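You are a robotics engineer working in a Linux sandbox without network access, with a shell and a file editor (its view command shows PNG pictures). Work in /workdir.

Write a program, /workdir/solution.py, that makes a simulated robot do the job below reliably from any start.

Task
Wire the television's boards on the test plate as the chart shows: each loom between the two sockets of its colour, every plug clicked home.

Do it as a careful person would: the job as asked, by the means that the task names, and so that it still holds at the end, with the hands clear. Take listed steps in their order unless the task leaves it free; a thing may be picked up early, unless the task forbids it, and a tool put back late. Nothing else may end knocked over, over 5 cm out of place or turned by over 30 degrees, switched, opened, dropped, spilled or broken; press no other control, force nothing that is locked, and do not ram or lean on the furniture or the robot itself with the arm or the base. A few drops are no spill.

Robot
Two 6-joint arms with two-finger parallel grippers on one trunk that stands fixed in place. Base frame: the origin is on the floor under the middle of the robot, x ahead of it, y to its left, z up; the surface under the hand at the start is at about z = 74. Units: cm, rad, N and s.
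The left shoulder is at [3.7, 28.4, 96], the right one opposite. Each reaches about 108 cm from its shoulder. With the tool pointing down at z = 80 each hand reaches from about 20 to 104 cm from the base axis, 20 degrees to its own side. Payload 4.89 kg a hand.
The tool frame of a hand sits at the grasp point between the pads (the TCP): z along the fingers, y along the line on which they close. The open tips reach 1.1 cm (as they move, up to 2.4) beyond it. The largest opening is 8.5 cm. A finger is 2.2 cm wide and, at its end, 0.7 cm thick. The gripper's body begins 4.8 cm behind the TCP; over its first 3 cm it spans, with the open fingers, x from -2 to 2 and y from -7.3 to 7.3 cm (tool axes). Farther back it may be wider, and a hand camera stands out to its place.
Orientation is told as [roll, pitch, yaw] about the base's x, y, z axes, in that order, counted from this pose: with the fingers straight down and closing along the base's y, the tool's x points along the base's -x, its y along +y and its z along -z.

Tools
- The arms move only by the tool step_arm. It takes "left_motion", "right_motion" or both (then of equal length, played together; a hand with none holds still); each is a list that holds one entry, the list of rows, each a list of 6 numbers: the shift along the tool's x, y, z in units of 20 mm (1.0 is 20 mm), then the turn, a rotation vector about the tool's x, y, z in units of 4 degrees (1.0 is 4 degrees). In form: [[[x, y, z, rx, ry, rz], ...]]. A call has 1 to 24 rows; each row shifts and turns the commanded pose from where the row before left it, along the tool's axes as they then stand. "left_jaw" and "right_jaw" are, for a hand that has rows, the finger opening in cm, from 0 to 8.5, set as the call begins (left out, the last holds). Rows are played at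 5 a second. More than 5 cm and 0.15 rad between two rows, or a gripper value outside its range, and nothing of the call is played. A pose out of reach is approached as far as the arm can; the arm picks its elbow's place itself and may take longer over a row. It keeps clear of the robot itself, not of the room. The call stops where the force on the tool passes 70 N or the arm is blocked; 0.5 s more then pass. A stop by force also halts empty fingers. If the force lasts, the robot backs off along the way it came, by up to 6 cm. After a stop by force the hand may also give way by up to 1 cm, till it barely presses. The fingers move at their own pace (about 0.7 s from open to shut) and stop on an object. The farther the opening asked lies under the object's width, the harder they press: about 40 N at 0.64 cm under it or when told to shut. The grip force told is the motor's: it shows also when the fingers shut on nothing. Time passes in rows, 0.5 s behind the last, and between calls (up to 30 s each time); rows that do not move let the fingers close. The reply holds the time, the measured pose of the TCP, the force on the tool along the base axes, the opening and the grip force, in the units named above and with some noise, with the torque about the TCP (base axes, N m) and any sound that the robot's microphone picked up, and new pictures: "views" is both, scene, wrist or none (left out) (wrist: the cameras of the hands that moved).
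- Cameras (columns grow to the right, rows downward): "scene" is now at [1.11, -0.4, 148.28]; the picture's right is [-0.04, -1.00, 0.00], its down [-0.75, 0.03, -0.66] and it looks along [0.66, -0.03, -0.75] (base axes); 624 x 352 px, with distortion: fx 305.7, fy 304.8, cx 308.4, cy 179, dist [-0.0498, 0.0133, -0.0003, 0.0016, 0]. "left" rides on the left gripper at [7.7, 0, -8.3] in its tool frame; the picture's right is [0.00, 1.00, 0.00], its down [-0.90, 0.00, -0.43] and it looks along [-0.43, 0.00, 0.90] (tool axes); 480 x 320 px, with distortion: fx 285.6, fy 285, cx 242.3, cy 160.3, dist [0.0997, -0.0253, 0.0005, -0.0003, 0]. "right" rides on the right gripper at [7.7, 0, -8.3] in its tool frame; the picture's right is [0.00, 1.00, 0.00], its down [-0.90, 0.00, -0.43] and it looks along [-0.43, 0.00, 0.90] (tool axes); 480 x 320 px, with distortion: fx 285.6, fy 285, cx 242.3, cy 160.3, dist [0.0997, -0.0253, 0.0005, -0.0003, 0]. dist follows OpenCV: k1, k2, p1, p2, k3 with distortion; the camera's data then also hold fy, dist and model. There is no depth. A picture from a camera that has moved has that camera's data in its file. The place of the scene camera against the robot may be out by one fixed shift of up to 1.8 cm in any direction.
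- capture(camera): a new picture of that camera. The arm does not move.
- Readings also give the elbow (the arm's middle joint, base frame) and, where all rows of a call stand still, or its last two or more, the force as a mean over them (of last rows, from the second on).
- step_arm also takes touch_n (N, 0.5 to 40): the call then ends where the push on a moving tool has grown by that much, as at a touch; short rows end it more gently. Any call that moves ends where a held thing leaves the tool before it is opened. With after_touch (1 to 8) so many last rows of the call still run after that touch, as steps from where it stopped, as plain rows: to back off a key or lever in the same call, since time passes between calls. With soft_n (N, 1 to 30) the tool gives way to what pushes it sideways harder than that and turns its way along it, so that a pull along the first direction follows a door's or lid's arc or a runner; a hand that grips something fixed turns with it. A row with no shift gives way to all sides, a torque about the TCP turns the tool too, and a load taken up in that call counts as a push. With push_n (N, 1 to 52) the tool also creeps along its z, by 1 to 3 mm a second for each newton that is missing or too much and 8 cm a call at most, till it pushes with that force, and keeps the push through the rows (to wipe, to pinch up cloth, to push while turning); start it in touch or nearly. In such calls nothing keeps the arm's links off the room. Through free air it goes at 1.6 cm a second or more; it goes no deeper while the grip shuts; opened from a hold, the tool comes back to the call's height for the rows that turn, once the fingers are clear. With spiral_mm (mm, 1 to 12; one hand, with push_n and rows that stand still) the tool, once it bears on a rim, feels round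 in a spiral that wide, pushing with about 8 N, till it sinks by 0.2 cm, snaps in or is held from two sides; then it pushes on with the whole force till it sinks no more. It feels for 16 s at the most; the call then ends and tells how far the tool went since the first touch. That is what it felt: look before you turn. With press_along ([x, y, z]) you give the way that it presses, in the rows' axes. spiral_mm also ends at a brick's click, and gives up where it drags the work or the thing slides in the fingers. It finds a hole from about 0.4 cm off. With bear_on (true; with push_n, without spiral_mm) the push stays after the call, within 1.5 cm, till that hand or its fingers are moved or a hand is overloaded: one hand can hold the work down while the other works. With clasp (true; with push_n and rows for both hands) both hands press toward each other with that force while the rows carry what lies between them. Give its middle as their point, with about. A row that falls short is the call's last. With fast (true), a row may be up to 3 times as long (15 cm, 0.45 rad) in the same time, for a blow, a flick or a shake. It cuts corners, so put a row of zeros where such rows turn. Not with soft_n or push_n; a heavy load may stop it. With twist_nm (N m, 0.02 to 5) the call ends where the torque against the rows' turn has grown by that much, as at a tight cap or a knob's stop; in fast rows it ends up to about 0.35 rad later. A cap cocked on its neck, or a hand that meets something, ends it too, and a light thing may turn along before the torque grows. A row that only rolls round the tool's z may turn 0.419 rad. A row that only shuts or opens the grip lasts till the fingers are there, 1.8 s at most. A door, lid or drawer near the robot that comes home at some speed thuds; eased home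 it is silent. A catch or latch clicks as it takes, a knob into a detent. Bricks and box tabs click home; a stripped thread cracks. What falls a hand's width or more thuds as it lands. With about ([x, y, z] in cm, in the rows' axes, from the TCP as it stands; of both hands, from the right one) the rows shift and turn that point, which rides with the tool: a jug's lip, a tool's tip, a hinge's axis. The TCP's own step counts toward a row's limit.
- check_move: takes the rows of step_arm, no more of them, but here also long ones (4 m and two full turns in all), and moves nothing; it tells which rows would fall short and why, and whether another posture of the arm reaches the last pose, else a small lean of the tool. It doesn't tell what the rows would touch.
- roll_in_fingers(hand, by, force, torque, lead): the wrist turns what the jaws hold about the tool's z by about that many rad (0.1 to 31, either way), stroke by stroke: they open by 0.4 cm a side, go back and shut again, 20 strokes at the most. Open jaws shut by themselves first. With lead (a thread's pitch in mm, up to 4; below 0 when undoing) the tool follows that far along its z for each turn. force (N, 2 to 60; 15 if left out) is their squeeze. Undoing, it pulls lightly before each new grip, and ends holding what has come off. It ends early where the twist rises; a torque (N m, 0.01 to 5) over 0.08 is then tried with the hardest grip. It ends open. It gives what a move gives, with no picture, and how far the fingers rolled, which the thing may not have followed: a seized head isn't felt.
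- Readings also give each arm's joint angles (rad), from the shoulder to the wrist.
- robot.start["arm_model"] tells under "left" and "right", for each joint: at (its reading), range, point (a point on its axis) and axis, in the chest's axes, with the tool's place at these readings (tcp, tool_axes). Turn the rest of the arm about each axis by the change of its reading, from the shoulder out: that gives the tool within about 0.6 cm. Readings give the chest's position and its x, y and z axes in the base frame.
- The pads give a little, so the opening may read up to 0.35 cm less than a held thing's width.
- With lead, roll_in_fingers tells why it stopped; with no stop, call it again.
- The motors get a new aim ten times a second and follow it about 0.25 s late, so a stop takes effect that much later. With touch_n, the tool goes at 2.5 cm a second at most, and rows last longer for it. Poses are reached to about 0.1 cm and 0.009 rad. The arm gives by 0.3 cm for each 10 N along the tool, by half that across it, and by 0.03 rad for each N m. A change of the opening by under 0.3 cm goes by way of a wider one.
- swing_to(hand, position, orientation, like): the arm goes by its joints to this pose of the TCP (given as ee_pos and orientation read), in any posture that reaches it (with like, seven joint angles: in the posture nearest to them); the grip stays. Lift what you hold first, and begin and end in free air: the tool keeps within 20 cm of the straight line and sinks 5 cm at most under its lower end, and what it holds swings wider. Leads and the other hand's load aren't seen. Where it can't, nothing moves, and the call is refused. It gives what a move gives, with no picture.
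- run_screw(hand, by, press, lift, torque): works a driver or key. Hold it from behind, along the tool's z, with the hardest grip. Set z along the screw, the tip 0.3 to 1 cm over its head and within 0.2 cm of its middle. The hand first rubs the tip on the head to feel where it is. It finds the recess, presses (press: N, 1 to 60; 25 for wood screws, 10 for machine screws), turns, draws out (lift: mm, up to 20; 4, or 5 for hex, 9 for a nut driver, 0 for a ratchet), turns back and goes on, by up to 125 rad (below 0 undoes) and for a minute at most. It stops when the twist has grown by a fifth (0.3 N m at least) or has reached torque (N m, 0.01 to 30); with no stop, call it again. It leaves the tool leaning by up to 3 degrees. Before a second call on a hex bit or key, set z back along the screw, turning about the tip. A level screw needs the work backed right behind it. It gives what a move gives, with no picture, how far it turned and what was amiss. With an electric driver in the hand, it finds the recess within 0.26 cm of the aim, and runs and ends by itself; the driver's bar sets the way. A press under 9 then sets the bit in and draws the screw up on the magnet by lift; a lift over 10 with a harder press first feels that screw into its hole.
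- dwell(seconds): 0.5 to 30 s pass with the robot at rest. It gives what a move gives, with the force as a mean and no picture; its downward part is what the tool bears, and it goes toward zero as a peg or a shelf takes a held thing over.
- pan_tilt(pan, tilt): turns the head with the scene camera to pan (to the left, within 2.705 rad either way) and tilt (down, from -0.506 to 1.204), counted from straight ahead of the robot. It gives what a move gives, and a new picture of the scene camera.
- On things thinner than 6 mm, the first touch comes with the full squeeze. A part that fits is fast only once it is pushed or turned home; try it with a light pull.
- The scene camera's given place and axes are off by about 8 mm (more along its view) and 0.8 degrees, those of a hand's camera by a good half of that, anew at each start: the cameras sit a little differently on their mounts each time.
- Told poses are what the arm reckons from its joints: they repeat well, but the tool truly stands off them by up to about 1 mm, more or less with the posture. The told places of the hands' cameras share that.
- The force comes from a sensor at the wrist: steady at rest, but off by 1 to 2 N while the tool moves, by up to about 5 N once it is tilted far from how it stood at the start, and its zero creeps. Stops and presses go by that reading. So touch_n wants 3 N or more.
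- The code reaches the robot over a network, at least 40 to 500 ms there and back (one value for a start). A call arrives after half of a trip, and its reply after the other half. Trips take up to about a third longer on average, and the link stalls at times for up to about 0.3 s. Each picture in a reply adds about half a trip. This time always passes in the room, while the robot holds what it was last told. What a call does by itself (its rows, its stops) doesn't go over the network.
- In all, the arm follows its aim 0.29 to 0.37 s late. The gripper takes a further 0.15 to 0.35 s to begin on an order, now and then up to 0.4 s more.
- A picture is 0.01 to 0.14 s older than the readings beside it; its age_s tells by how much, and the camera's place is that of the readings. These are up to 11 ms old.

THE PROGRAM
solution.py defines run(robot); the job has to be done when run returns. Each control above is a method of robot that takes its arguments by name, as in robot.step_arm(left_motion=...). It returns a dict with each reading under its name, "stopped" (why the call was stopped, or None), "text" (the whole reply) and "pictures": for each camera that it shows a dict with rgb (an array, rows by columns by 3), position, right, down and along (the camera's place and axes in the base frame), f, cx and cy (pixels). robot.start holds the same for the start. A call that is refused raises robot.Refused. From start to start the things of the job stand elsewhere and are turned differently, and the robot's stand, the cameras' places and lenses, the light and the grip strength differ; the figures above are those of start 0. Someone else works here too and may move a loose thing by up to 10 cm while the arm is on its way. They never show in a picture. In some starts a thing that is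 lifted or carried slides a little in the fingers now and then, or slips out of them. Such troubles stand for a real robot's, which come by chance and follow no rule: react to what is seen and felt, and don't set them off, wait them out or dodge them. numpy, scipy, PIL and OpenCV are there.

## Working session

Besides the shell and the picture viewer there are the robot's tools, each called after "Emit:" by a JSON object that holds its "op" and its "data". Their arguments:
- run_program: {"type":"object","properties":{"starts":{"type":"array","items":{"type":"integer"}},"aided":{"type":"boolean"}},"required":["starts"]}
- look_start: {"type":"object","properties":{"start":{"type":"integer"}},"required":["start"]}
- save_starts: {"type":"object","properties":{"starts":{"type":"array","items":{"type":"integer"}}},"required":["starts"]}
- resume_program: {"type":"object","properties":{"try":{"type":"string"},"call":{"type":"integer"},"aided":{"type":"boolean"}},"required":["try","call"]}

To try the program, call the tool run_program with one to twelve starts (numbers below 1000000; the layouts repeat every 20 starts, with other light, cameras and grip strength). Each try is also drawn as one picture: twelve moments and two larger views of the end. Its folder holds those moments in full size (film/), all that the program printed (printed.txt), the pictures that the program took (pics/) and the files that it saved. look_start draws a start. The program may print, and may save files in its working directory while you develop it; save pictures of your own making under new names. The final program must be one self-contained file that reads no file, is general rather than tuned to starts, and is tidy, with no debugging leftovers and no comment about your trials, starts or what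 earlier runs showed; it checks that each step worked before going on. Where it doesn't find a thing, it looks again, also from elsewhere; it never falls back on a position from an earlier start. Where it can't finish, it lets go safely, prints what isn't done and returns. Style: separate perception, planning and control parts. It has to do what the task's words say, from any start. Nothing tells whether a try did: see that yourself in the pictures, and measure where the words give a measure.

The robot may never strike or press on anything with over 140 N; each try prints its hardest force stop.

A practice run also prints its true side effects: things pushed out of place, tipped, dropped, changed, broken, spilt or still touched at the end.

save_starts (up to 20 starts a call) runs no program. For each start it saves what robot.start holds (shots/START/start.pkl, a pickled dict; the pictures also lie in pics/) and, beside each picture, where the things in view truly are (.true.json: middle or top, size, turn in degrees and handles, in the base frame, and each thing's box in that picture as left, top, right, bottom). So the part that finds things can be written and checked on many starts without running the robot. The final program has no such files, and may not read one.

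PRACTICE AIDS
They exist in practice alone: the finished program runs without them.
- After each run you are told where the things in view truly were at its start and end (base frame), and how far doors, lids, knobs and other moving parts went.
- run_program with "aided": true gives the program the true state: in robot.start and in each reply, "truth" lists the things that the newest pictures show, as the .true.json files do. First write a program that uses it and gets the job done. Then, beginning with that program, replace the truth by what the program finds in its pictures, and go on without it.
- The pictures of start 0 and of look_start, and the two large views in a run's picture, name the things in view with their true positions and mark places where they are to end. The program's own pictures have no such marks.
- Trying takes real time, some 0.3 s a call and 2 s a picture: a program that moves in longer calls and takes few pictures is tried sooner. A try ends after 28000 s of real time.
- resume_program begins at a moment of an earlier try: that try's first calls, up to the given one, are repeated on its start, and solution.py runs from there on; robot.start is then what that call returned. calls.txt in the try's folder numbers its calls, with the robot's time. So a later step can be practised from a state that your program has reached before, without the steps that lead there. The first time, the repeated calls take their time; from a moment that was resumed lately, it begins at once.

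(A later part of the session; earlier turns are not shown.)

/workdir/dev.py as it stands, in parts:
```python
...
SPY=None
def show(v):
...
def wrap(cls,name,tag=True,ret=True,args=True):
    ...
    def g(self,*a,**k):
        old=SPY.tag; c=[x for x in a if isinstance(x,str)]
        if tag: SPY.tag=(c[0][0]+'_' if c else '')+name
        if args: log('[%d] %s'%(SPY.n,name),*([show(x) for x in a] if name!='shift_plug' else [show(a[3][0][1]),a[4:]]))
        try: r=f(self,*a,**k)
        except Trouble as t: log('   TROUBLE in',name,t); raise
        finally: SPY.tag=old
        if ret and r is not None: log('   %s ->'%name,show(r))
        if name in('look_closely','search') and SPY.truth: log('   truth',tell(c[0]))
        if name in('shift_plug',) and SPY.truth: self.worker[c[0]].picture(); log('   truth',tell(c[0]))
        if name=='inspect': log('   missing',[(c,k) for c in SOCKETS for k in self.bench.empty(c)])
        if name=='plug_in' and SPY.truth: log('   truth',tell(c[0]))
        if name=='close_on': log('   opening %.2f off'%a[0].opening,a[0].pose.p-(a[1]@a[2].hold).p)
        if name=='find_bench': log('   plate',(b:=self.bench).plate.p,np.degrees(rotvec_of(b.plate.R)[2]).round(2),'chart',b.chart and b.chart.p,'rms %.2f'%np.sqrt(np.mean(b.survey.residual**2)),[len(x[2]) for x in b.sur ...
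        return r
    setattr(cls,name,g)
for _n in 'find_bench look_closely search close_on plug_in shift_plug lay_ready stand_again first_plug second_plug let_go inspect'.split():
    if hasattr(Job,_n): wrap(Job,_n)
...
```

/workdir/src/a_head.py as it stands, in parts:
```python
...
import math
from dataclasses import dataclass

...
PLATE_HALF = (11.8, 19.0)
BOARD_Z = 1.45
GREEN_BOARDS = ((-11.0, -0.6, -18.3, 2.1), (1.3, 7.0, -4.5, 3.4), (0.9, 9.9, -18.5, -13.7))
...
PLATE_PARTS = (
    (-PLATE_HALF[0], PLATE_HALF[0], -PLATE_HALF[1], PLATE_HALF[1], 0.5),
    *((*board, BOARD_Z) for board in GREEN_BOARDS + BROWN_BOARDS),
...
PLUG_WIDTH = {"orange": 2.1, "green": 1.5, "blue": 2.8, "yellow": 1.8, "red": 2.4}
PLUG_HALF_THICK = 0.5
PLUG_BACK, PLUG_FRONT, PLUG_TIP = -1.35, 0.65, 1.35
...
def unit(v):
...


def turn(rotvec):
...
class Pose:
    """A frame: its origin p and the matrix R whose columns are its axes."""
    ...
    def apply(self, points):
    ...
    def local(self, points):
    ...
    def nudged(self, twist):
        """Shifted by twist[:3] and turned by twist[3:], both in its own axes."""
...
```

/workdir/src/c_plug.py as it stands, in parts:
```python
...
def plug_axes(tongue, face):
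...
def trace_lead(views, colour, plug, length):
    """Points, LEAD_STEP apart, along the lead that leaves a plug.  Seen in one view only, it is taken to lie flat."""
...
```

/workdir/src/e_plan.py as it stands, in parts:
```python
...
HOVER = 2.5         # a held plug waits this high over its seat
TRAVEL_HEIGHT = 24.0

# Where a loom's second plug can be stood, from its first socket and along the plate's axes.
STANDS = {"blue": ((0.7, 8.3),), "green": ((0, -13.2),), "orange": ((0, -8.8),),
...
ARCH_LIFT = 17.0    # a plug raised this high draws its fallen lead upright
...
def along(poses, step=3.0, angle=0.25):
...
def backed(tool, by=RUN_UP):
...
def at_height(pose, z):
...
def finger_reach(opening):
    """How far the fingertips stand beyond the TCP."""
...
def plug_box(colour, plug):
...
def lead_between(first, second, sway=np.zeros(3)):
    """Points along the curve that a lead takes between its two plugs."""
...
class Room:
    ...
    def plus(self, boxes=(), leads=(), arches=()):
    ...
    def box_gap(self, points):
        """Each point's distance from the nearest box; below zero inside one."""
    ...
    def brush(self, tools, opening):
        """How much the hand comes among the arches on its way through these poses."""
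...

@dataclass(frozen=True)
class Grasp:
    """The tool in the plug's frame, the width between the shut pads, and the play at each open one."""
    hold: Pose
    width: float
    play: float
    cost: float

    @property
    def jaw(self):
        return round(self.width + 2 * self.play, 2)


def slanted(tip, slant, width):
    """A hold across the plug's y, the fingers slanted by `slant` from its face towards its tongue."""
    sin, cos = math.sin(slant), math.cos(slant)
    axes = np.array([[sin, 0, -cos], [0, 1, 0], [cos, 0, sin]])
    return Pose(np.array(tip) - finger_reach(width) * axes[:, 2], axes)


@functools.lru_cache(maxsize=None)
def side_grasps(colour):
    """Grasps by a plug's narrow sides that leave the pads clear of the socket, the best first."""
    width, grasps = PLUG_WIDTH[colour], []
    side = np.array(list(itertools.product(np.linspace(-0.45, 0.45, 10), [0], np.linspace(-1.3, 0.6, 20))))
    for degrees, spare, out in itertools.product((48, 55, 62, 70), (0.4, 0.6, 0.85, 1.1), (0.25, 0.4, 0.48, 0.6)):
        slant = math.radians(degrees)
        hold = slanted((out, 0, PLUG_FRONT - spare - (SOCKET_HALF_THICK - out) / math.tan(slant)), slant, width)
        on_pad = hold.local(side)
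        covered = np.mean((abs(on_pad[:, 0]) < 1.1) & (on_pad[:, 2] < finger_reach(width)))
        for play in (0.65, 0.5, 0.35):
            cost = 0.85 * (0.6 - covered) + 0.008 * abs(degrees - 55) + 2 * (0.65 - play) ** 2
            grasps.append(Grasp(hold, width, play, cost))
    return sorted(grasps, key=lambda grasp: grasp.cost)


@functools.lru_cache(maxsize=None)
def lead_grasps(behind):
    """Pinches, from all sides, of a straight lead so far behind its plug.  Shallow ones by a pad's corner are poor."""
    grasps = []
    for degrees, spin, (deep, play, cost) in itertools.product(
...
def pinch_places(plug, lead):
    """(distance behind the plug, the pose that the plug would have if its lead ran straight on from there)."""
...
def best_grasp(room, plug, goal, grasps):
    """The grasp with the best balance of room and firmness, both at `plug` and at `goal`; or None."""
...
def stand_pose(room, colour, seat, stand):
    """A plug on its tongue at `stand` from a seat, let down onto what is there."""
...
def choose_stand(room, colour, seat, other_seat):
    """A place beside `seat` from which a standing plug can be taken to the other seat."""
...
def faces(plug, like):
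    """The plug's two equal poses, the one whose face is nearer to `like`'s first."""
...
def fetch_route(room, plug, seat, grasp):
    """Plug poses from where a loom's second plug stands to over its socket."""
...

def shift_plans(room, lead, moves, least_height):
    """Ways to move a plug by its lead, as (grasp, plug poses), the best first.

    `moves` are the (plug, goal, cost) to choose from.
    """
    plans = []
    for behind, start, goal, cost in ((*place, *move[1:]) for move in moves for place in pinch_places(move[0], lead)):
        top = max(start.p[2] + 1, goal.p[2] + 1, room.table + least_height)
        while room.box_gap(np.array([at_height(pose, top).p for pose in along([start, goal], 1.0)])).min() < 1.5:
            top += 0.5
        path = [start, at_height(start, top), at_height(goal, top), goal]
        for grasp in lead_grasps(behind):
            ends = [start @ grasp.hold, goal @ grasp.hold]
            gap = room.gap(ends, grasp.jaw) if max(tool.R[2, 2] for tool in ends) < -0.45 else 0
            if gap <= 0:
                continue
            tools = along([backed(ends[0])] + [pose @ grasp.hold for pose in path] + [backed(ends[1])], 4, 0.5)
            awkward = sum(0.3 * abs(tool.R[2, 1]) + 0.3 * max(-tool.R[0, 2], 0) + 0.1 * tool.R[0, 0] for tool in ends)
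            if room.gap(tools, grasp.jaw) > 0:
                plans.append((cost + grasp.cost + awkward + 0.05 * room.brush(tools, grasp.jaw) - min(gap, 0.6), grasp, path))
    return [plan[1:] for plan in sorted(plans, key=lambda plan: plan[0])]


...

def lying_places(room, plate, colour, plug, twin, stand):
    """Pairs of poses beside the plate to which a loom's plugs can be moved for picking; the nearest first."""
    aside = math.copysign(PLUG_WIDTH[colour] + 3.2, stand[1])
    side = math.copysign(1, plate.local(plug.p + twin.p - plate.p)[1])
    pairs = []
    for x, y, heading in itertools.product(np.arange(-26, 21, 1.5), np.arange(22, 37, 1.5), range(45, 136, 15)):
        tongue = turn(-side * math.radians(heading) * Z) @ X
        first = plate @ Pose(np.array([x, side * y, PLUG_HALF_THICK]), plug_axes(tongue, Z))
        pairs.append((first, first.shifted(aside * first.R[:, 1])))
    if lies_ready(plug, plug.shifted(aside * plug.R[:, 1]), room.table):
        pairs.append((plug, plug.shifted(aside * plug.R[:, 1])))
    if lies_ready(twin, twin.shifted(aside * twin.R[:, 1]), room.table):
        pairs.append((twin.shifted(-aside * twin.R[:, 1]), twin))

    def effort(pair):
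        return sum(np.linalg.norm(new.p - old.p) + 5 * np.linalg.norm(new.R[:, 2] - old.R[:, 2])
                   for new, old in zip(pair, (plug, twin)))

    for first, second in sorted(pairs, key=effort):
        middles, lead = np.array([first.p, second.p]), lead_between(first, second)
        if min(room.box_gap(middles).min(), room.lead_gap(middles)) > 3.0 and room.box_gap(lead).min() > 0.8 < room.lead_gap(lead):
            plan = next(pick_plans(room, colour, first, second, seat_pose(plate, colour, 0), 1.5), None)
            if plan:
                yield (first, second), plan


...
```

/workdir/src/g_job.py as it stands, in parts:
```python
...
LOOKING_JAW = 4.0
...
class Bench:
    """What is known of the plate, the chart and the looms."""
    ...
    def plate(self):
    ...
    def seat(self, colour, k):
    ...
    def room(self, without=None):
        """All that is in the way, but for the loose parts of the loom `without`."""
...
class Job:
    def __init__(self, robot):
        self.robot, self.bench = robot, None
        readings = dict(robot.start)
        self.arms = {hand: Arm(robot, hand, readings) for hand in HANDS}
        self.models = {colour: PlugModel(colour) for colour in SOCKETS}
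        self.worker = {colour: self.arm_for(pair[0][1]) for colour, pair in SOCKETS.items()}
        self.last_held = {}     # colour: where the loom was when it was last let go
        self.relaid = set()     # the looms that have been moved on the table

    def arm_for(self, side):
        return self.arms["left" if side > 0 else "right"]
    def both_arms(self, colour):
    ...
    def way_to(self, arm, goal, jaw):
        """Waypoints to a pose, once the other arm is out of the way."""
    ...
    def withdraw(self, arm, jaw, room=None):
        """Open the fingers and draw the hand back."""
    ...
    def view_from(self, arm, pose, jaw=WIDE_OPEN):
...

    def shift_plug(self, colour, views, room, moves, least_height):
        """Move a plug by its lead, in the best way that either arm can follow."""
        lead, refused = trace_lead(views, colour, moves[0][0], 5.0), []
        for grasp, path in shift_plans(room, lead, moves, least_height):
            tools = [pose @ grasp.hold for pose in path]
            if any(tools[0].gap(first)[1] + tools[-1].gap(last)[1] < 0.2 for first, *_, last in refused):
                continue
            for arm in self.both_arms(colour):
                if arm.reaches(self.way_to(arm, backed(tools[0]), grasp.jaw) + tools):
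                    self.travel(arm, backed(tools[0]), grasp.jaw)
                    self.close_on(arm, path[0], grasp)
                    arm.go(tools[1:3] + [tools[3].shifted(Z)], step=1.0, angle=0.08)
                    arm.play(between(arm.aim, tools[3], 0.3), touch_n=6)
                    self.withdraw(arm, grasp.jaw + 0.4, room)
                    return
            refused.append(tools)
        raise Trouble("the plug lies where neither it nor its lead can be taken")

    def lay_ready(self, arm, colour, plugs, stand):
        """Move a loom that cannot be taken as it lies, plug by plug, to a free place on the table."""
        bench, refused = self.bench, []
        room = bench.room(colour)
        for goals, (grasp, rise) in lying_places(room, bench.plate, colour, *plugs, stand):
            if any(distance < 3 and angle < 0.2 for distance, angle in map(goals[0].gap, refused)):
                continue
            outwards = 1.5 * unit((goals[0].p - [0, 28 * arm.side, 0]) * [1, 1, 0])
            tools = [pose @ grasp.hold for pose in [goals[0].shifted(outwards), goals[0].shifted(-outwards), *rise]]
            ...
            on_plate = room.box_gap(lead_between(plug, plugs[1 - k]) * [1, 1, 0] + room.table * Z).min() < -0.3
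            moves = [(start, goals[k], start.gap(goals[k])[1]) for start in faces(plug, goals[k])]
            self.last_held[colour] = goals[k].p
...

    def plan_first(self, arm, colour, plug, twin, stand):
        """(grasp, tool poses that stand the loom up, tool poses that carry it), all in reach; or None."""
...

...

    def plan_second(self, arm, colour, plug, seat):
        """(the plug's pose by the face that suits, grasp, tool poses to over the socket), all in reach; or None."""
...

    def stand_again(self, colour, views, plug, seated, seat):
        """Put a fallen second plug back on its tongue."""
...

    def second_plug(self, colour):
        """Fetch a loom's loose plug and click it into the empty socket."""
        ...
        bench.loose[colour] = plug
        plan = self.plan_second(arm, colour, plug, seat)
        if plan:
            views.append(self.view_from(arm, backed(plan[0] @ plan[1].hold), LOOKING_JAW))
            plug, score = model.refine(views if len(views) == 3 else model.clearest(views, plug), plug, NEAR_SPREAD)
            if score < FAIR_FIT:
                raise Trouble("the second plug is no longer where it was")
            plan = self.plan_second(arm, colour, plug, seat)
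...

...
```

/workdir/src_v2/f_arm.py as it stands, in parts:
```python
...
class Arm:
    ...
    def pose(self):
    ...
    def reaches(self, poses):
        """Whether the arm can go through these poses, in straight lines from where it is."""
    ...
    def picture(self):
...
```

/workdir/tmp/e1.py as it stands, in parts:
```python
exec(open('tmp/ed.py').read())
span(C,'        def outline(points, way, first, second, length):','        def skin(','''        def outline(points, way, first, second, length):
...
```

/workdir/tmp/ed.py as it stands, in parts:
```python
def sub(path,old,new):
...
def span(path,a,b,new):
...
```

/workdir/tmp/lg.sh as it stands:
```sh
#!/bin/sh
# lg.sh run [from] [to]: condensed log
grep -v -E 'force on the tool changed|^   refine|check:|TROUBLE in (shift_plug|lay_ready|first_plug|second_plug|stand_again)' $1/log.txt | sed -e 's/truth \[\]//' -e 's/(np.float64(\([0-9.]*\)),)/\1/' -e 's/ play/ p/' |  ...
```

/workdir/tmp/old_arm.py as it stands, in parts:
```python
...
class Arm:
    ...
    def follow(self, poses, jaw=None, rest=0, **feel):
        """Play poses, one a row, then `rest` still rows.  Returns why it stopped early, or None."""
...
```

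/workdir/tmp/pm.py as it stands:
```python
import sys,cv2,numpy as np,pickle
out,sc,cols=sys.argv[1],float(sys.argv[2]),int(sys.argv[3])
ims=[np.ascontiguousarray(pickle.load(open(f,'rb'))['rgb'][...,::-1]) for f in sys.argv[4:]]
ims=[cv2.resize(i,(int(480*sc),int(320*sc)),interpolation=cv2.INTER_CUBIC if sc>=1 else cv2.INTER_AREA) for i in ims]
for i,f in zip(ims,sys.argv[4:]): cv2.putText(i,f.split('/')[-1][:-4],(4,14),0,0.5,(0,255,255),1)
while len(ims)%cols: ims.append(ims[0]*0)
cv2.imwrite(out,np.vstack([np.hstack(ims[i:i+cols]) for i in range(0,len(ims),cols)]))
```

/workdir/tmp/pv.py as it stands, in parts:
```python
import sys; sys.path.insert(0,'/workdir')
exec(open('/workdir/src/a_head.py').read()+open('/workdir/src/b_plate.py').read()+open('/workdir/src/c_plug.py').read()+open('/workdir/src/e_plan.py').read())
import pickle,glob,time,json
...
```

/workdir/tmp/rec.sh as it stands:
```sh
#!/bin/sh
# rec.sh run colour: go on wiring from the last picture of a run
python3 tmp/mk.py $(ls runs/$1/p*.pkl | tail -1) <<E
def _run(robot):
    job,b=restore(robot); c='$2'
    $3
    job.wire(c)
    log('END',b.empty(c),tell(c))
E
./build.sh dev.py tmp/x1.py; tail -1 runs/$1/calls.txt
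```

```bash
cd /workdir && cat tmp/ed.py && cp -r src src_v3 && python3 - <<'E'
exec(open('tmp/ed.py').read())
import re
s=open('src/e_plan.py').read()
s=s.replace('''def side_grasps(colour):
    """Grasps by a plug's narrow sides that leave the pads clear of the socket, the best first."""''','''def side_grasps(colour, slants=(48, 55, 62, 70)):
    """Grasps by a plug's narrow sides that leave the pads clear of the socket, the best first."""''')
s=s.replace('itertools.product((48, 55, 62, 70), (0.4, 0.6, 0.85, 1.1)','itertools.product(slants, (0.4, 0.6, 0.85, 1.1)')
s=s.replace('''TRAVEL_HEIGHT = 24.0
''','''TRAVEL_HEIGHT = 24.0
STEEP_SLANTS = (35, 41)     # for a plug that lies with its lead towards the chart
''')
a=s.index('def shift_plans'); b=s.index('def lying_places')
s=s[:a]+'''@dataclass(frozen=True)
class Move:
    """A plug's move by its lead: from, to, how high over the table at least, and what speaks against it."""
    start: Pose
    goal: Pose
    height: float
    cost: float


def shift_plans(room, lead, moves):
    """Ways to make one of the moves, as (grasp, plug poses), the best first."""
    plans = []
    for move, behind, start in ((move, *place) for move in moves for place in pinch_places(move.start, lead)):
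        top = max(start.p[2] + 1, move.goal.p[2] + 1, room.table + move.height)
        while room.box_gap(np.array([at_height(pose, top).p for pose in along([start, move.goal], 1.0)])).min() < 1.5:
            top += 0.5
        path = [start, at_height(start, top), at_height(move.goal, top), move.goal]
        for grasp in lead_grasps(behind):
            ends = [start @ grasp.hold, move.goal @ grasp.hold]
            gap = room.gap(ends, grasp.jaw) if max(tool.R[2, 2] for tool in ends) < -0.45 else 0
            if gap <= 0:
                continue
            tools = along([backed(ends[0])] + [pose @ grasp.hold for pose in path] + [backed(ends[1])], 4, 0.5)
            awkward = sum(0.3 * abs(tool.R[2, 1]) + 0.3 * max(-tool.R[0, 2], 0) + 0.1 * tool.R[0, 0] for tool in ends)
            if room.gap(tools, grasp.jaw) > 0:
                cost = move.cost + grasp.cost + awkward + 0.05 * room.brush(tools, grasp.jaw) - min(gap, 0.6)
                plans.append((cost, grasp, path))
    return [plan[1:] for plan in sorted(plans, key=lambda plan: plan[0])]


def standing_moves(plug, seated, stand):
    """Moves that put a second plug back on its stand with the bend of its lead towards the seated plug."""
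    side = math.copysign(1, stand.local(seated.p)[1])
    start = min(faces(plug, stand),
                key=lambda pose: pose.gap(stand)[1] - 0.25 * np.clip(side * pose.local(seated.p)[1], -4, 4))
    return [Move(start, stand.nudged([0, 0, 0, 0, 0, spin]), ARCH_LIFT, abs(spin) / 3 + 2 * (1 + plug.R[2, 2]))
            for spin in (0, -0.45, 0.45)]


def lying_moves(room, colour, plug, seated):
    """Moves that lay a fallen second plug on a level place with room for the fingers, the shortest first."""
    if plug.R[2, 2] < -0.8:
        return
    heading = unit(plug.R[:, 2] * [1, 1, 0])
    start = Pose(plug.p, plug_axes(plug.R[:, 2], np.cross(plug.R[:, 2], unit(np.cross(Z, heading)))))
    half, steps, moves = PLUG_WIDTH[colour] / 2, np.arange(-9, 9.1, 0.75), []
    under = np.array(list(itertools.product([-PLUG_HALF_THICK - 0.1], (-half / 2, half / 2), (PLUG_BACK, PLUG_FRONT))))
    grasp = next(grasp for grasp in side_grasps(colour, STEEP_SLANTS) if grasp.play > 0.6)
    for x, y, level, spin in itertools.product(steps, steps, (0, PLATE_TOP, BOARD_Z), (0, -0.45, 0.45, -0.9, 0.9)):
        middle = np.append(plug.p[:2] + [x, y], room.table + level + PLUG_HALF_THICK)
        goal = Pose(middle, plug_axes(turn(spin * Z) @ heading, Z))
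        moves.append(Move(start, goal, 0, 0.15 * math.hypot(x, y) + 0.4 * abs(spin)))
    for move in sorted(moves, key=lambda move: move.cost):
        points, tool = move.goal.apply(under), move.goal @ grasp.hold
        borne = points[0, 2] < room.table or room.box_gap(points).max() < 0
        if (borne and room.box_gap(points + 0.6 * Z).min() > 0.4 and np.linalg.norm(move.goal.p - seated.p) < 15
                and min(room.gap([tool, backed(tool)], grasp.jaw + more) for more in (0, 1)) > 0):
            yield move


'''+s[b:]
open('src/e_plan.py','w').write(s)
s=open('src/a_head.py').read()
s=s.replace('''BOARD_Z = 1.45''','''PLATE_TOP, BOARD_Z = 0.5, 1.45''').replace('PLATE_HALF[1], 0.5),','PLATE_HALF[1], PLATE_TOP),')
open('src/a_head.py','w').write(s)
E
grep -n "PLATE_TOP" src/*.py | head; cat > tmp/c30.py <<'E'
import pickle,time,numpy as np
src=''.join(open('src/'+f).read() for f in ['a_head.py','b_plate.py','c_plug.py','e_plan.py','f_arm.py','g_job.py'])
exec(src)
np.set_printoptions(precision=2,suppress=True)
def load(f):
    q=pickle.load(open(f,'rb')); b=Bench(Pose(*q['plate']),Pose(*q['chart'])); b.survey.mount=q['mount']; b.home=set(q['home']); b.sway=q['sway']; b.loose={k:Pose(*v) for k,v in q['loose'].items()}
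    return q,b
def P(b,p,a,n):
    a=unit(a); n=unit(np.array(n)-a*(a@n)); return b.plate@Pose(np.array(p),plug_axes(a,n))
E
cat > tmp/c31.py <<'E'
exec(open('tmp/c30.py').read())
q,b=load('runs/045_start38/p054_b_look_closely.pkl'); c='blue'; room=b.room(c); seat=b.seat(c,1)
S={'A':P(b,[6.51,7.8,1.33],[-.7,.54,-.47],[-.39,.27,.88]),'B':P(b,[3.83,8.23,1.99],[-.91,.41,-.11],[-.09,.06,.99]),'C':P(b,[6.2,8.45,1.21],[-.92,.21,-.33],[-.32,.08,.94]),'D':P(b,[6.59,8.43,1.83],[-.97,-.26,-.04],[-.19,.59,.79])}
for k,p in S.items():
    for fam in (side_grasps(c),side_grasps(c,STEEP_SLANTS)):
        g=best_grasp(room,p,seat,fam)
        print(k,g and (round(np.degrees(np.arcsin(g.hold.R[2,2]))),g.hold.apply([0,0,finger_reach(g.width)]),g.play,round(g.cost,2),round(room.gap([p@g.hold],g.jaw),2)))
    t=time.time()
    for m in itertools.islice(lying_moves(room,c,p,b.seat(c,0)),8): print('    ',b.plate.local(m.goal.p),m.goal.R[:,2],round(m.cost,2),m.start.R[:,0])
    print(time.time()-t)
E
python3 tmp/c31.py
```

```text
def sub(path,old,new):
    s=open(path).read(); assert s.count(old)==1,(path,old,s.count(old)); open(path,'w').write(s.replace(old,new))
def span(path,a,b,new):
    s=open(path).read(); i=s.index(a); j=s.index(b,i); open(path,'w').write(s[:i]+new+s[j:])
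H,B,C,P,A,J=['/workdir/src/'+f for f in 'a_head.py b_plate.py c_plug.py e_plan.py f_arm.py g_job.py'.split()]
src/a_head.py:27:PLATE_TOP, BOARD_Z = 0.5, 1.45
src/a_head.py:32:    (-PLATE_HALF[0], PLATE_HALF[0], -PLATE_HALF[1], PLATE_HALF[1], PLATE_TOP),
src/e_plan.py:394:    for x, y, level, spin in itertools.product(steps, steps, (0, PLATE_TOP, BOARD_Z), (0, -0.45, 0.45, -0.9, 0.9)):
A (48, array([ 0.6 ,  0.  , -0.04]), 0.65, np.float64(0.36), 0.22)
A (41, array([ 0.48,  0.  , -0.  ]), 0.65, np.float64(0.39), 0.22)
     [2.76 6.31 1.95] [-0.79  0.61  0.  ] 0.61 [-0.37  0.29  0.88]
     [3.51 7.06 1.95] [-0.45  0.89  0.  ] 0.64 [-0.37  0.29  0.88]
     [3.51 6.31 1.95] [-0.02  1.    0.  ] 0.86 [-0.37  0.29  0.88]
     [2.74 1.81 1.95] [-0.79  0.61  0.  ] 1.06 [-0.37  0.29  0.88]
     [ 3.52 11.56  1.95] [-0.02  1.    0.  ] 1.08 [-0.37  0.29  0.88]
     [ 9.52 11.54  1.95] [-0.02  1.    0.  ] 1.08 [-0.37  0.29  0.88]
     [ 2.77 11.56  1.95] [-0.02  1.    0.  ] 1.16 [-0.37  0.29  0.88]
     [-0.98 10.07  1.95] [-0.79  0.61  0.  ] 1.17 [-0.37  0.29  0.88]
0.7306990623474121
B (48, array([0.6 , 0.  , 0.16]), 0.65, np.float64(0.35), 0.53)
B (41, array([ 0.4,  0. , -0.1]), 0.65, np.float64(0.35), 0.47)
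     [3.08 6.73 1.95] [-0.91  0.41  0.  ] 0.25 [-0.1   0.04  0.99]
     [3.83 6.73 1.95] [-0.25  0.97  0.  ] 0.58 [-0.1   0.04  0.99]
     [-1.42  8.24  1.95] [-0.91  0.41  0.  ] 0.79 [-0.1   0.04  0.99]
     [-1.42  9.74  1.95] [-0.91  0.41  0.  ] 0.82 [-0.1   0.04  0.99]
     [ 1.59 11.24  1.95] [-0.25  0.97  0.  ] 0.92 [-0.1   0.04  0.99]
     [3.82 4.48 1.95] [-0.25  0.97  0.  ] 0.92 [-0.1   0.04  0.99]
     [ 3.84 11.98  1.95] [-0.25  0.97  0.  ] 0.92 [-0.1   0.04  0.99]
     [2.31 2.23 1.95] [-0.91  0.41  0.  ] 0.93 [-0.1   0.04  0.99]
0.6734287738800049
C (55, array([0.6 , 0.  , 0.18]), 0.65, np.float64(0.23), 0.44)
C (41, array([0.6 , 0.  , 0.13]), 0.65, np.float64(0.45), 0.52)
     [3.19 6.21 1.95] [-0.78  0.62  0.  ] 0.74 [-0.32  0.07  0.94]
     [2.44 6.21 1.95] [-0.78  0.62  0.  ] 0.84 [-0.32  0.07  0.94]
     [ 9.21 11.44  1.95] [-0.43  0.9   0.  ] 1.0 [-0.32  0.07  0.94]
     [-1.3   9.22  1.95] [-0.98  0.22  0.  ] 1.13 [-0.32  0.07  0.94]
     [-0.55  9.97  1.95] [-0.78  0.62  0.  ] 1.22 [-0.32  0.07  0.94]
     [-2.05  6.97  1.95] [-0.98  0.22  0.  ] 1.26 [-0.32  0.07  0.94]
     [3.93 2.46 1.95] [-0.43  0.9   0.  ] 1.32 [-0.32  0.07  0.94]
     [-1.3   6.97  1.95] [-0.97 -0.23  0.  ] 1.33 [-0.32  0.07  0.94]
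1.0437157154083252
D None
D None
     [3.59 8.44 1.95] [-0.4  -0.92  0.  ] 0.81 [-0.04 -0.01  1.  ]
     [3.59 9.19 1.95] [-0.4  -0.92  0.  ] 0.82 [-0.04 -0.01  1.  ]
     [2.84 9.94 1.95] [-0.4  -0.92  0.  ] 0.97 [-0.04 -0.01  1.  ]
     [2.83 6.19 1.95] [-0.8   0.59  0.  ] 1.02 [-0.04 -0.01  1.  ]
     [-1.66  7.7   1.95] [-0.97 -0.26  0.  ] 1.24 [-0.04 -0.01  1.  ]
     [-1.66  6.95  1.95] [-0.97 -0.26  0.  ] 1.26 [-0.04 -0.01  1.  ]
     [-1.67  6.2   1.95] [-0.97 -0.26  0.  ] 1.28 [-0.04 -0.01  1.  ]
     [-1.66  8.45  1.95] [-0.98  0.18  0.  ] 1.42 [-0.04 -0.01  1.  ]
1.1259338855743408
```

```bash
cd /workdir && python3 - <<'E'
exec(open('tmp/ed.py').read())
span(J,'    def shift_plug(','        for grasp, path in shift_plans','''    def shift_plug(self, colour, views, room, moves):
        """Move a plug by its lead, in the best way that either arm can follow.  Returns where to."""
        lead, refused = trace_lead(views, colour, moves[0].start, 5.0), []
''')
sub(J,'shift_plans(room, lead, moves, least_height)','shift_plans(room, lead, moves)')
sub(J,'''                    self.withdraw(arm, grasp.jaw + 0.4, room)
                    return
''','''                    self.withdraw(arm, grasp.jaw + 0.4, room)
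                    return path[-1]
''')
span(J,'            moves = [(start, goals[k]','    def plan_first','''            moves = [Move(start, goals[k], TRAVEL_HEIGHT * on_plate, start.gap(goals[k])[1])
                     for start in faces(plug, goals[k])]
            self.last_held[colour] = goals[k].p
            plugs[k] = self.shift_plug(colour, views, room.plus([plug_box(colour, plugs[1 - k])]), moves)

''')
span(J,'    def plan_second','    def second_plug','''    def plan_second(self, colour, plug, seat):
        """(arm, the plug's pose by the face that suits, grasp, tool poses to over the socket), all in reach; or None."""
        room = self.bench.room(colour)
        for grasps, pose in itertools.product((side_grasps(colour), side_grasps(colour, STEEP_SLANTS)), faces(plug, seat)):
            grasp = best_grasp(room, pose, seat, grasps)
            if grasp:
                tool, *route = (at @ grasp.hold for at in [pose] + fetch_route(room, pose, seat, grasp))
                for arm in self.both_arms(colour):
                    if arm.reaches(self.way_to(arm, backed(tool), grasp.jaw) + [tool] + route):
                        return arm, pose, grasp, route
        return None

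    def set_down_anew(self, colour, views, plug, seated, seat):
        """Stand up or lay aside a second plug that cannot be taken; by preference where it has not been put before."""
        room, tried = self.bench.room(colour), self.tried.setdefault(colour, [])
        stand = stand_pose(room, colour, seated, choose_stand(room, colour, seated, seat))
        moves = standing_moves(plug, seated, stand) + list(itertools.islice(lying_moves(room, colour, plug, seated), 12))
        moves = [replace(move, cost=move.cost + sum(math.dist(move.goal.p, p) < 1.5 for p in tried)) for move in moves]
        own_lead = [lead_between(seated, plug)[:15]] + [lead_between(seated, stand, sway * X)[:24] for sway in (-4, 0, 4)]
        self.bench.loose[colour] = self.shift_plug(colour, views, room.plus(arches=own_lead), moves)
        tried.append(self.bench.loose[colour].p)

''')
sub(J,'''        plan = self.plan_second(arm, colour, plug, seat)
        if plan:
            views.append(self.view_from(arm, backed(plan[0] @ plan[1].hold), LOOKING_JAW))''','''        plan = self.plan_second(colour, plug, seat)
        if plan:
            views.append(self.view_from(plan[0], backed(plan[1] @ plan[2].hold), LOOKING_JAW))''')
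sub(J,'''            plan = self.plan_second(arm, colour, plug, seat)
        if not plan:
            self.stand_again(colour, views, plug, seated, seat)
            return
        plug, grasp, route = plan
''','''            plan = self.plan_second(colour, plug, seat)
        if not plan:
            self.set_down_anew(colour, views, plug, seated, seat)
            return
        arm, plug, grasp, route = plan
''')
sub(J,'''        self.relaid = set()     # the looms that have been moved on the table
''','''        self.relaid = set()     # the looms that have been moved on the table
        self.tried = {}         # colour: the places where its second plug has been set down anew
''')
sub(H,'from dataclasses import dataclass','from dataclasses import dataclass, replace')
s=open('dev.py').read()
s=s.replace("else [show(a[3][0][1]),a[4:]]","else [len(a[3])]").replace('stand_again','set_down_anew')
s=s.replace("if name in('shift_plug',) and SPY.truth: self.worker[c[0]].picture()","if name in('shift_plug',) and SPY.truth: SPY.capture(camera='scene')")
open('dev.py','w').write(s)
E
sed -i 's/stand_again/set_down_anew/' tmp/lg.sh; sh tmp/rec.sh 045_start38 blue; cat tmp/odd.sh
```

```text
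464 801.6 s capture
#!/bin/sh
# unusual lines of the logs
for d in "$@"; do echo "== $d"; grep -n -E 'TROUBLE|heard|search |lay_ready|shift_plug ->|press .* False|height|check:|stopped|Traceback|real time' $d/log.txt | grep -v 'force on the tool changed' | sed -e 's/P([^)]*)//g' | cut -c1-${W:-130}; done
```

Emit:
{"op": "resume_program", "data": {"try": "045_start38", "call": 422, "aided": true}}

```text
start 38: the program ran to its end; ended at 903 s after 69 calls; force stops 0; side effects: none; picture: runs/050_start38/film.png
truly, at the start (base frame, cm): red loom middle [57.3, 38.0, 74.3]; red plug middle [53.5, 30.3, 74.5], turned 65.0 degrees; red plug middle [57.2, 29.8, 74.5], turned -58.0 degrees; yellow loom middle [67.6, 36.1, 74.3]; yellow plug middle [69.6, 28.2, 74.5], turned -79.0 degrees; yellow plug middle [74.0, 29.7, 74.5], turned 129.0 degrees; blue loom middle [70.5, -32.4, 74.4]; blue plug middle [70.1, -23.9, 74.6], turned 76.0 degrees; blue plug middle [73.0, -24.5, 74.5], turned 76.0 degrees; green loom middle [64.8, -28.6, 74.5]; green plug middle [58.0, -22.9, 74.5], turned 54.0 degrees; green plug middle [62.1, -20.8, 74.5], turned 34.0 degrees; orange loom middle [84.1, -26.7, 74.3]; orange plug middle [78.0, -20.7, 74.5], turned 41.0 degrees; orange plug middle [81.9, -18.4, 74.5], turned -86.0 degrees; wiring chart middle [94.7, 6.8, 87.3], turned -90.0 degrees
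truly, at the end (base frame, cm): red loom middle [57.3, 38.0, 74.3]; red plug middle [53.5, 30.3, 74.5], turned 65.0 degrees; red plug middle [57.2, 29.8, 74.5], turned -58.0 degrees; yellow loom middle [67.6, 36.1, 74.3]; yellow plug middle [69.6, 28.2, 74.5], turned -79.0 degrees; yellow plug middle [74.0, 29.7, 74.5], turned 129.0 degrees; blue loom middle [78.3, 6.5, 77.4]; blue plug middle [73.5, 3.5, 77.3], turned 179.0 degrees; blue plug middle [70.0, 8.6, 76.3], turned 115.0 degrees; green loom middle [69.4, -31.6, 74.3]; green plug middle [62.1, -27.0, 74.5], turned 15.0 degrees; green plug middle [65.3, -24.3, 74.5], turned 114.0 degrees; orange loom middle [84.1, -26.7, 74.3]; orange plug middle [78.0, -20.7, 74.5], turned 41.0 degrees; orange plug middle [81.9, -18.4, 74.5], turned -86.0 degrees; wiring chart middle [94.7, 6.8, 87.3], turned -90.0 degrees
blue: the plug lies where neither it nor its lead can be taken
blue: the plug lies where neither it nor its lead can be taken
blue: the plug lies where neither it nor its lead can be taken
blue: the plug lies where neither it nor its lead can be taken
blue: the plug lies where neither it nor its lead can be taken
blue: the plug lies where neither it nor its lead can be taken
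blue: the left arm was stopped: out of reach
blue: the left arm was stopped: out of reach
blue: the left arm was stopped: out of reach
```

```bash
cd /workdir && cut -c1-260 runs/050_start38/log.txt | head -60; tail -22 runs/050_start38/log.txt | cut -c1-260; python3 tmp/pm.py tmp/m.png 1.0 3 $(ls runs/050_start38/p0*look*.pkl | head -6)
```

```text
[0] second_plug blue
[0] look_closely right blue [75.01 12.48 75.87]
   look_closely -> [P([6.55 8.42 1.85] a[-0.97 -0.26 -0.06] n[-0.20 0.57 0.79]) [. .]]
   truth [[4.95 -0.56 3.26] y180 t4, [6.68 8.34 1.76] y109 t88]
[6] set_down_anew blue [. .] P([6.55 8.42 1.85] a[-0.97 -0.26 -0.06] n[-0.20 0.57 0.79]) P([5.00 -0.50 3.32] a[0 0 -1.00] n[-1.00 0 0]) P([-2.50 -5.50 3.32] a[0 0 -1.00] n[-1.00 0 0])
[6] shift_plug 15
      [7] check: right hand would fall short: row 2, 3, 4, 5, 6 (row 2: the arm is stretched; short by 6.2 cm and 0.454 rad; another posture of the arm reaches the last pose)
      [10] check: left hand would fall short: row 2, 3 (row 2: joint 3 at its end (1 is at the shoulder); short by 4.6 cm and 0.035 rad; another posture of the arm reaches the la
   TROUBLE in shift_plug the plug lies where neither it nor its lead can be taken
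   TROUBLE in set_down_anew the plug lies where neither it nor its lead can be taken
   TROUBLE in second_plug the plug lies where neither it nor its lead can be taken
[10] let_go
[10] second_plug blue
[10] look_closely right blue [74.98 12.48 75.89]
   look_closely -> [P([6.51 8.42 1.86] a[-0.97 -0.25 -0.05] n[0.19 -0.57 -0.80]) [. .]]
   truth [[4.95 -0.56 3.26] y180 t4, [6.68 8.34 1.76] y109 t88]
[17] set_down_anew blue [. .] P([6.51 8.42 1.86] a[-0.97 -0.25 -0.05] n[0.19 -0.57 -0.80]) P([5.00 -0.50 3.32] a[0 0 -1.00] n[-1.00 0 0]) P([-2.50 -5.50 3.32] a[0 0 -1.00] n[-1.00 0 0])
[17] shift_plug 15
      [18] check: right hand would fall short: row 2, 3, 4, 5, 6 (row 2: the arm is stretched; short by 6.2 cm and 0.436 rad; another posture of the arm reaches the last pose)
      [21] check: left hand would fall short: row 2, 3 (row 2: joint 3 at its end (1 is at the shoulder); short by 4.1 cm and 0.035 rad; another posture of the arm reaches the la
   TROUBLE in shift_plug the plug lies where neither it nor its lead can be taken
   TROUBLE in set_down_anew the plug lies where neither it nor its lead can be taken
   TROUBLE in second_plug the plug lies where neither it nor its lead can be taken
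[21] let_go
[21] second_plug blue
[21] look_closely right blue [74.93 12.48 75.90]
   look_closely -> [P([6.58 8.42 1.85] a[-0.96 -0.26 -0.05] n[-0.20 0.58 0.79]) [. .]]
   truth [[4.95 -0.56 3.26] y180 t4, [6.68 8.34 1.76] y109 t88]
[28] set_down_anew blue [. .] P([6.58 8.42 1.85] a[-0.96 -0.26 -0.05] n[-0.20 0.58 0.79]) P([5.00 -0.50 3.32] a[0 0 -1.00] n[-1.00 0 0]) P([-2.50 -5.50 3.32] a[0 0 -1.00] n[-1.00 0 0])
[28] shift_plug 15
   TROUBLE in shift_plug the plug lies where neither it nor its lead can be taken
   TROUBLE in set_down_anew the plug lies where neither it nor its lead can be taken
   TROUBLE in second_plug the plug lies where neither it nor its lead can be taken
[28] let_go
[28] second_plug blue
[28] look_closely right blue [75.00 12.48 75.88]
   look_closely -> [P([6.58 8.42 1.83] a[-0.96 -0.26 -0.06] n[-0.20 0.58 0.79]) [. .]]
   truth [[4.95 -0.56 3.26] y180 t4, [6.68 8.34 1.76] y109 t88]
[34] set_down_anew blue [. .] P([6.58 8.42 1.83] a[-0.96 -0.26 -0.06] n[-0.20 0.58 0.79]) P([5.00 -0.50 3.32] a[0 0 -1.00] n[-1.00 0 0]) P([-2.50 -5.50 3.32] a[0 0 -1.00] n[-1.00 0 0])
[34] shift_plug 15
   TROUBLE in shift_plug the plug lies where neither it nor its lead can be taken
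   TROUBLE in set_down_anew the plug lies where neither it nor its lead can be taken
   TROUBLE in second_plug the plug lies where neither it nor its lead can be taken
[34] let_go
[34] second_plug blue
[34] look_closely right blue [75.00 12.49 75.87]
   look_closely -> [P([6.53 8.41 1.85] a[-0.96 -0.26 -0.06] n[-0.20 0.58 0.79]) [. .]]
   truth [[4.95 -0.56 3.26] y180 t4, [6.68 8.34 1.76] y109 t88]
[40] set_down_anew blue [. .] P([6.53 8.41 1.85] a[-0.96 -0.26 -0.06] n[-0.20 0.58 0.79]) P([5.00 -0.50 3.32] a[0 0 -1.00] n[-1.00 0 0]) P([-2.50 -5.50 3.32] a[0 0 -1.00] n[-1.00 0 0])
[40] shift_plug 15
   TROUBLE in shift_plug the plug lies where neither it nor its lead can be taken
   TROUBLE in set_down_anew the plug lies where neither it nor its lead can be taken
   TROUBLE in second_plug the plug lies where neither it nor its lead can be taken
[40] let_go
[40] second_plug blue
[40] look_closely right blue [74.95 12.47 75.89]
   look_closely -> [P([6.56 8.42 1.84] a[-0.97 -0.25 -0.06] n[0.20 -0.58 -0.79]) [. .]]
   truth [[4.95 -0.56 3.26] y180 t4, [6.68 8.34 1.76] y109 t88]
[46] set_down_anew blue [. .] P([6.56 8.42 1.84] a[-0.97 -0.25 -0.06] n[0.20 -0.58 -0.79]) P([5.00 -0.50 3.32] a[0 0 -1.00] n[-1.00 0 0]) P([-2.50 -5.50 3.32] a[0 0 -1.00] n[-1.00 0 0])
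[46] shift_plug 15
   shift_plug -> P([2.79 6.17 1.95] a[-0.80 0.60 0] n[0 0 1.00])
   truth [[5.05 -0.56 3.26] y179 t2, [1.57 4.55 2.26] y115 t85]
[66] second_plug blue
[66] look_closely right blue [71.22 10.22 75.99]
      [67] ['left hand out of reach, approached as far as the arm can: row 4 (row 4: joint 3 at its end (1 is at the shoulder); short by 1.1 cm and 0.0 rad)']
   TROUBLE in look_closely the left arm was stopped: out of reach
   TROUBLE in second_plug the left arm was stopped: out of reach
[67] let_go
[67] second_plug blue
[67] look_closely right blue [71.22 10.22 75.99]
      [68] ['left hand out of reach, approached as far as the arm can: row 1 (row 1: joint 3 at its end (1 is at the shoulder); short by 1.1 cm and 0.0 rad)']
   TROUBLE in look_closely the left arm was stopped: out of reach
   TROUBLE in second_plug the left arm was stopped: out of reach
[68] let_go
[68] second_plug blue
[68] look_closely right blue [71.22 10.22 75.99]
      [69] ['left hand out of reach, approached as far as the arm can: row 1 (row 1: joint 3 at its end (1 is at the shoulder); short by 0.8 cm and 0.0 rad)']
   TROUBLE in look_closely the left arm was stopped: out of reach
   TROUBLE in second_plug the left arm was stopped: out of reach
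[69] let_go
END [1] [[5.05 -0.56 3.26] y179 t2, [1.57 4.55 2.26] y115 t85]
real time 219 s
```

View /workdir/tmp/m.png

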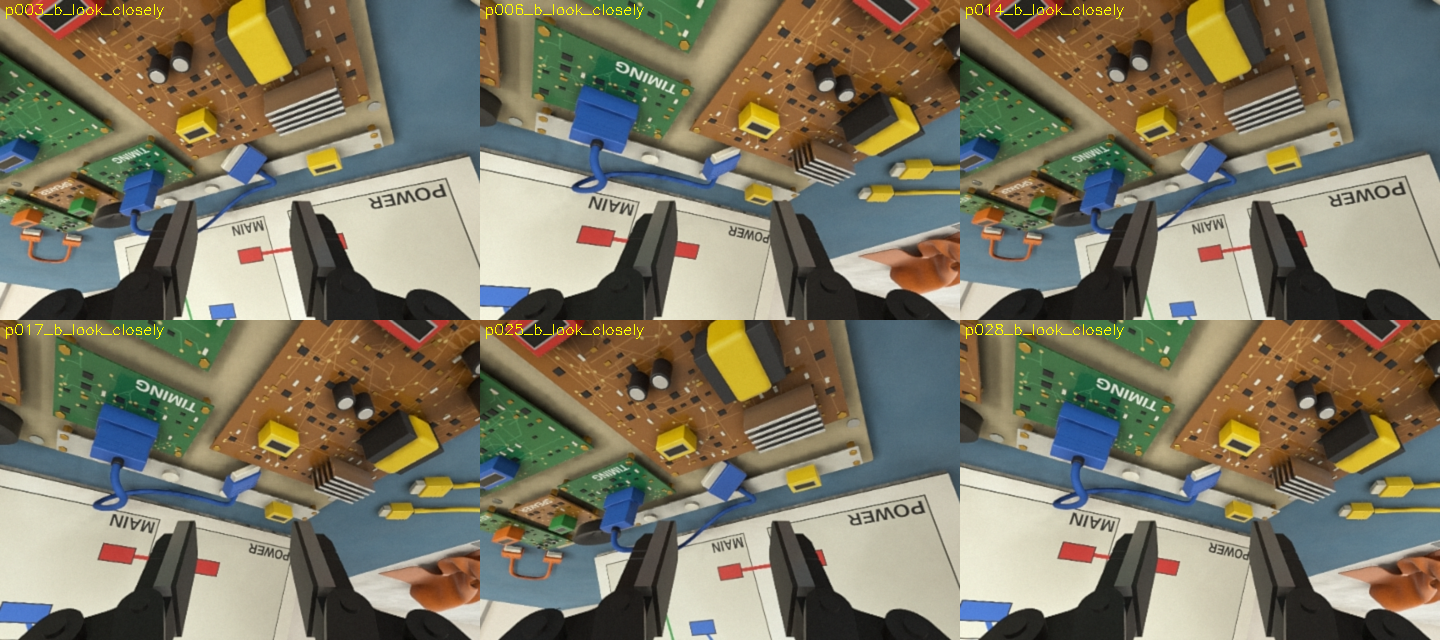

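```bash
cd /workdir && python3 - <<'E'
import pickle,numpy as np
s=pickle.load(open('shots/0/start.pkl','rb'))
m=s['arm_model']['left']
print(m if not isinstance(m,dict) else {k:v for k,v in m.items()})
E
```

```text
{'at': [0.16546, 0.35168, 0.0, 1.48318, 1.83626, 1.57062, 0.16598], 'range': [[-2.96706, 2.96706], [-1.65806, 1.95477], [0.0, 0.0], [0.03491, 2.86234], [-1.15192, 4.76475], [-2.96706, 2.96706], [-3.05433, 3.05433]], 'point': [[6.0, 42.0, 0.0], [3.73, 28.39, 0.0], [3.73, 28.39, 0.0], [20.32, 38.9, 39.9], [57.65, 32.66, 29.67], [55.56, 20.14, 29.67], [65.43, 18.49, 19.69]], 'axis': [[0.0, 0.0, -1.0], [0.1647, 0.9863, 0.0], [0.0, 0.0, 0.0], [0.1647, 0.9863, 0.0], [-0.1647, -0.9863, 0.0], [0.9863, -0.1647, 0.0015], [-0.0014, 0.0003, 1.0]], 'slides': [False, False, False, False, False, False, False], 'tcp': [65.45, 18.48, 5.48], 'tool_axes': [[-1.0, -0.0006, -0.0014], [-0.0006, 1.0, -0.0004], [0.0014, -0.0003, -1.0]]}
```

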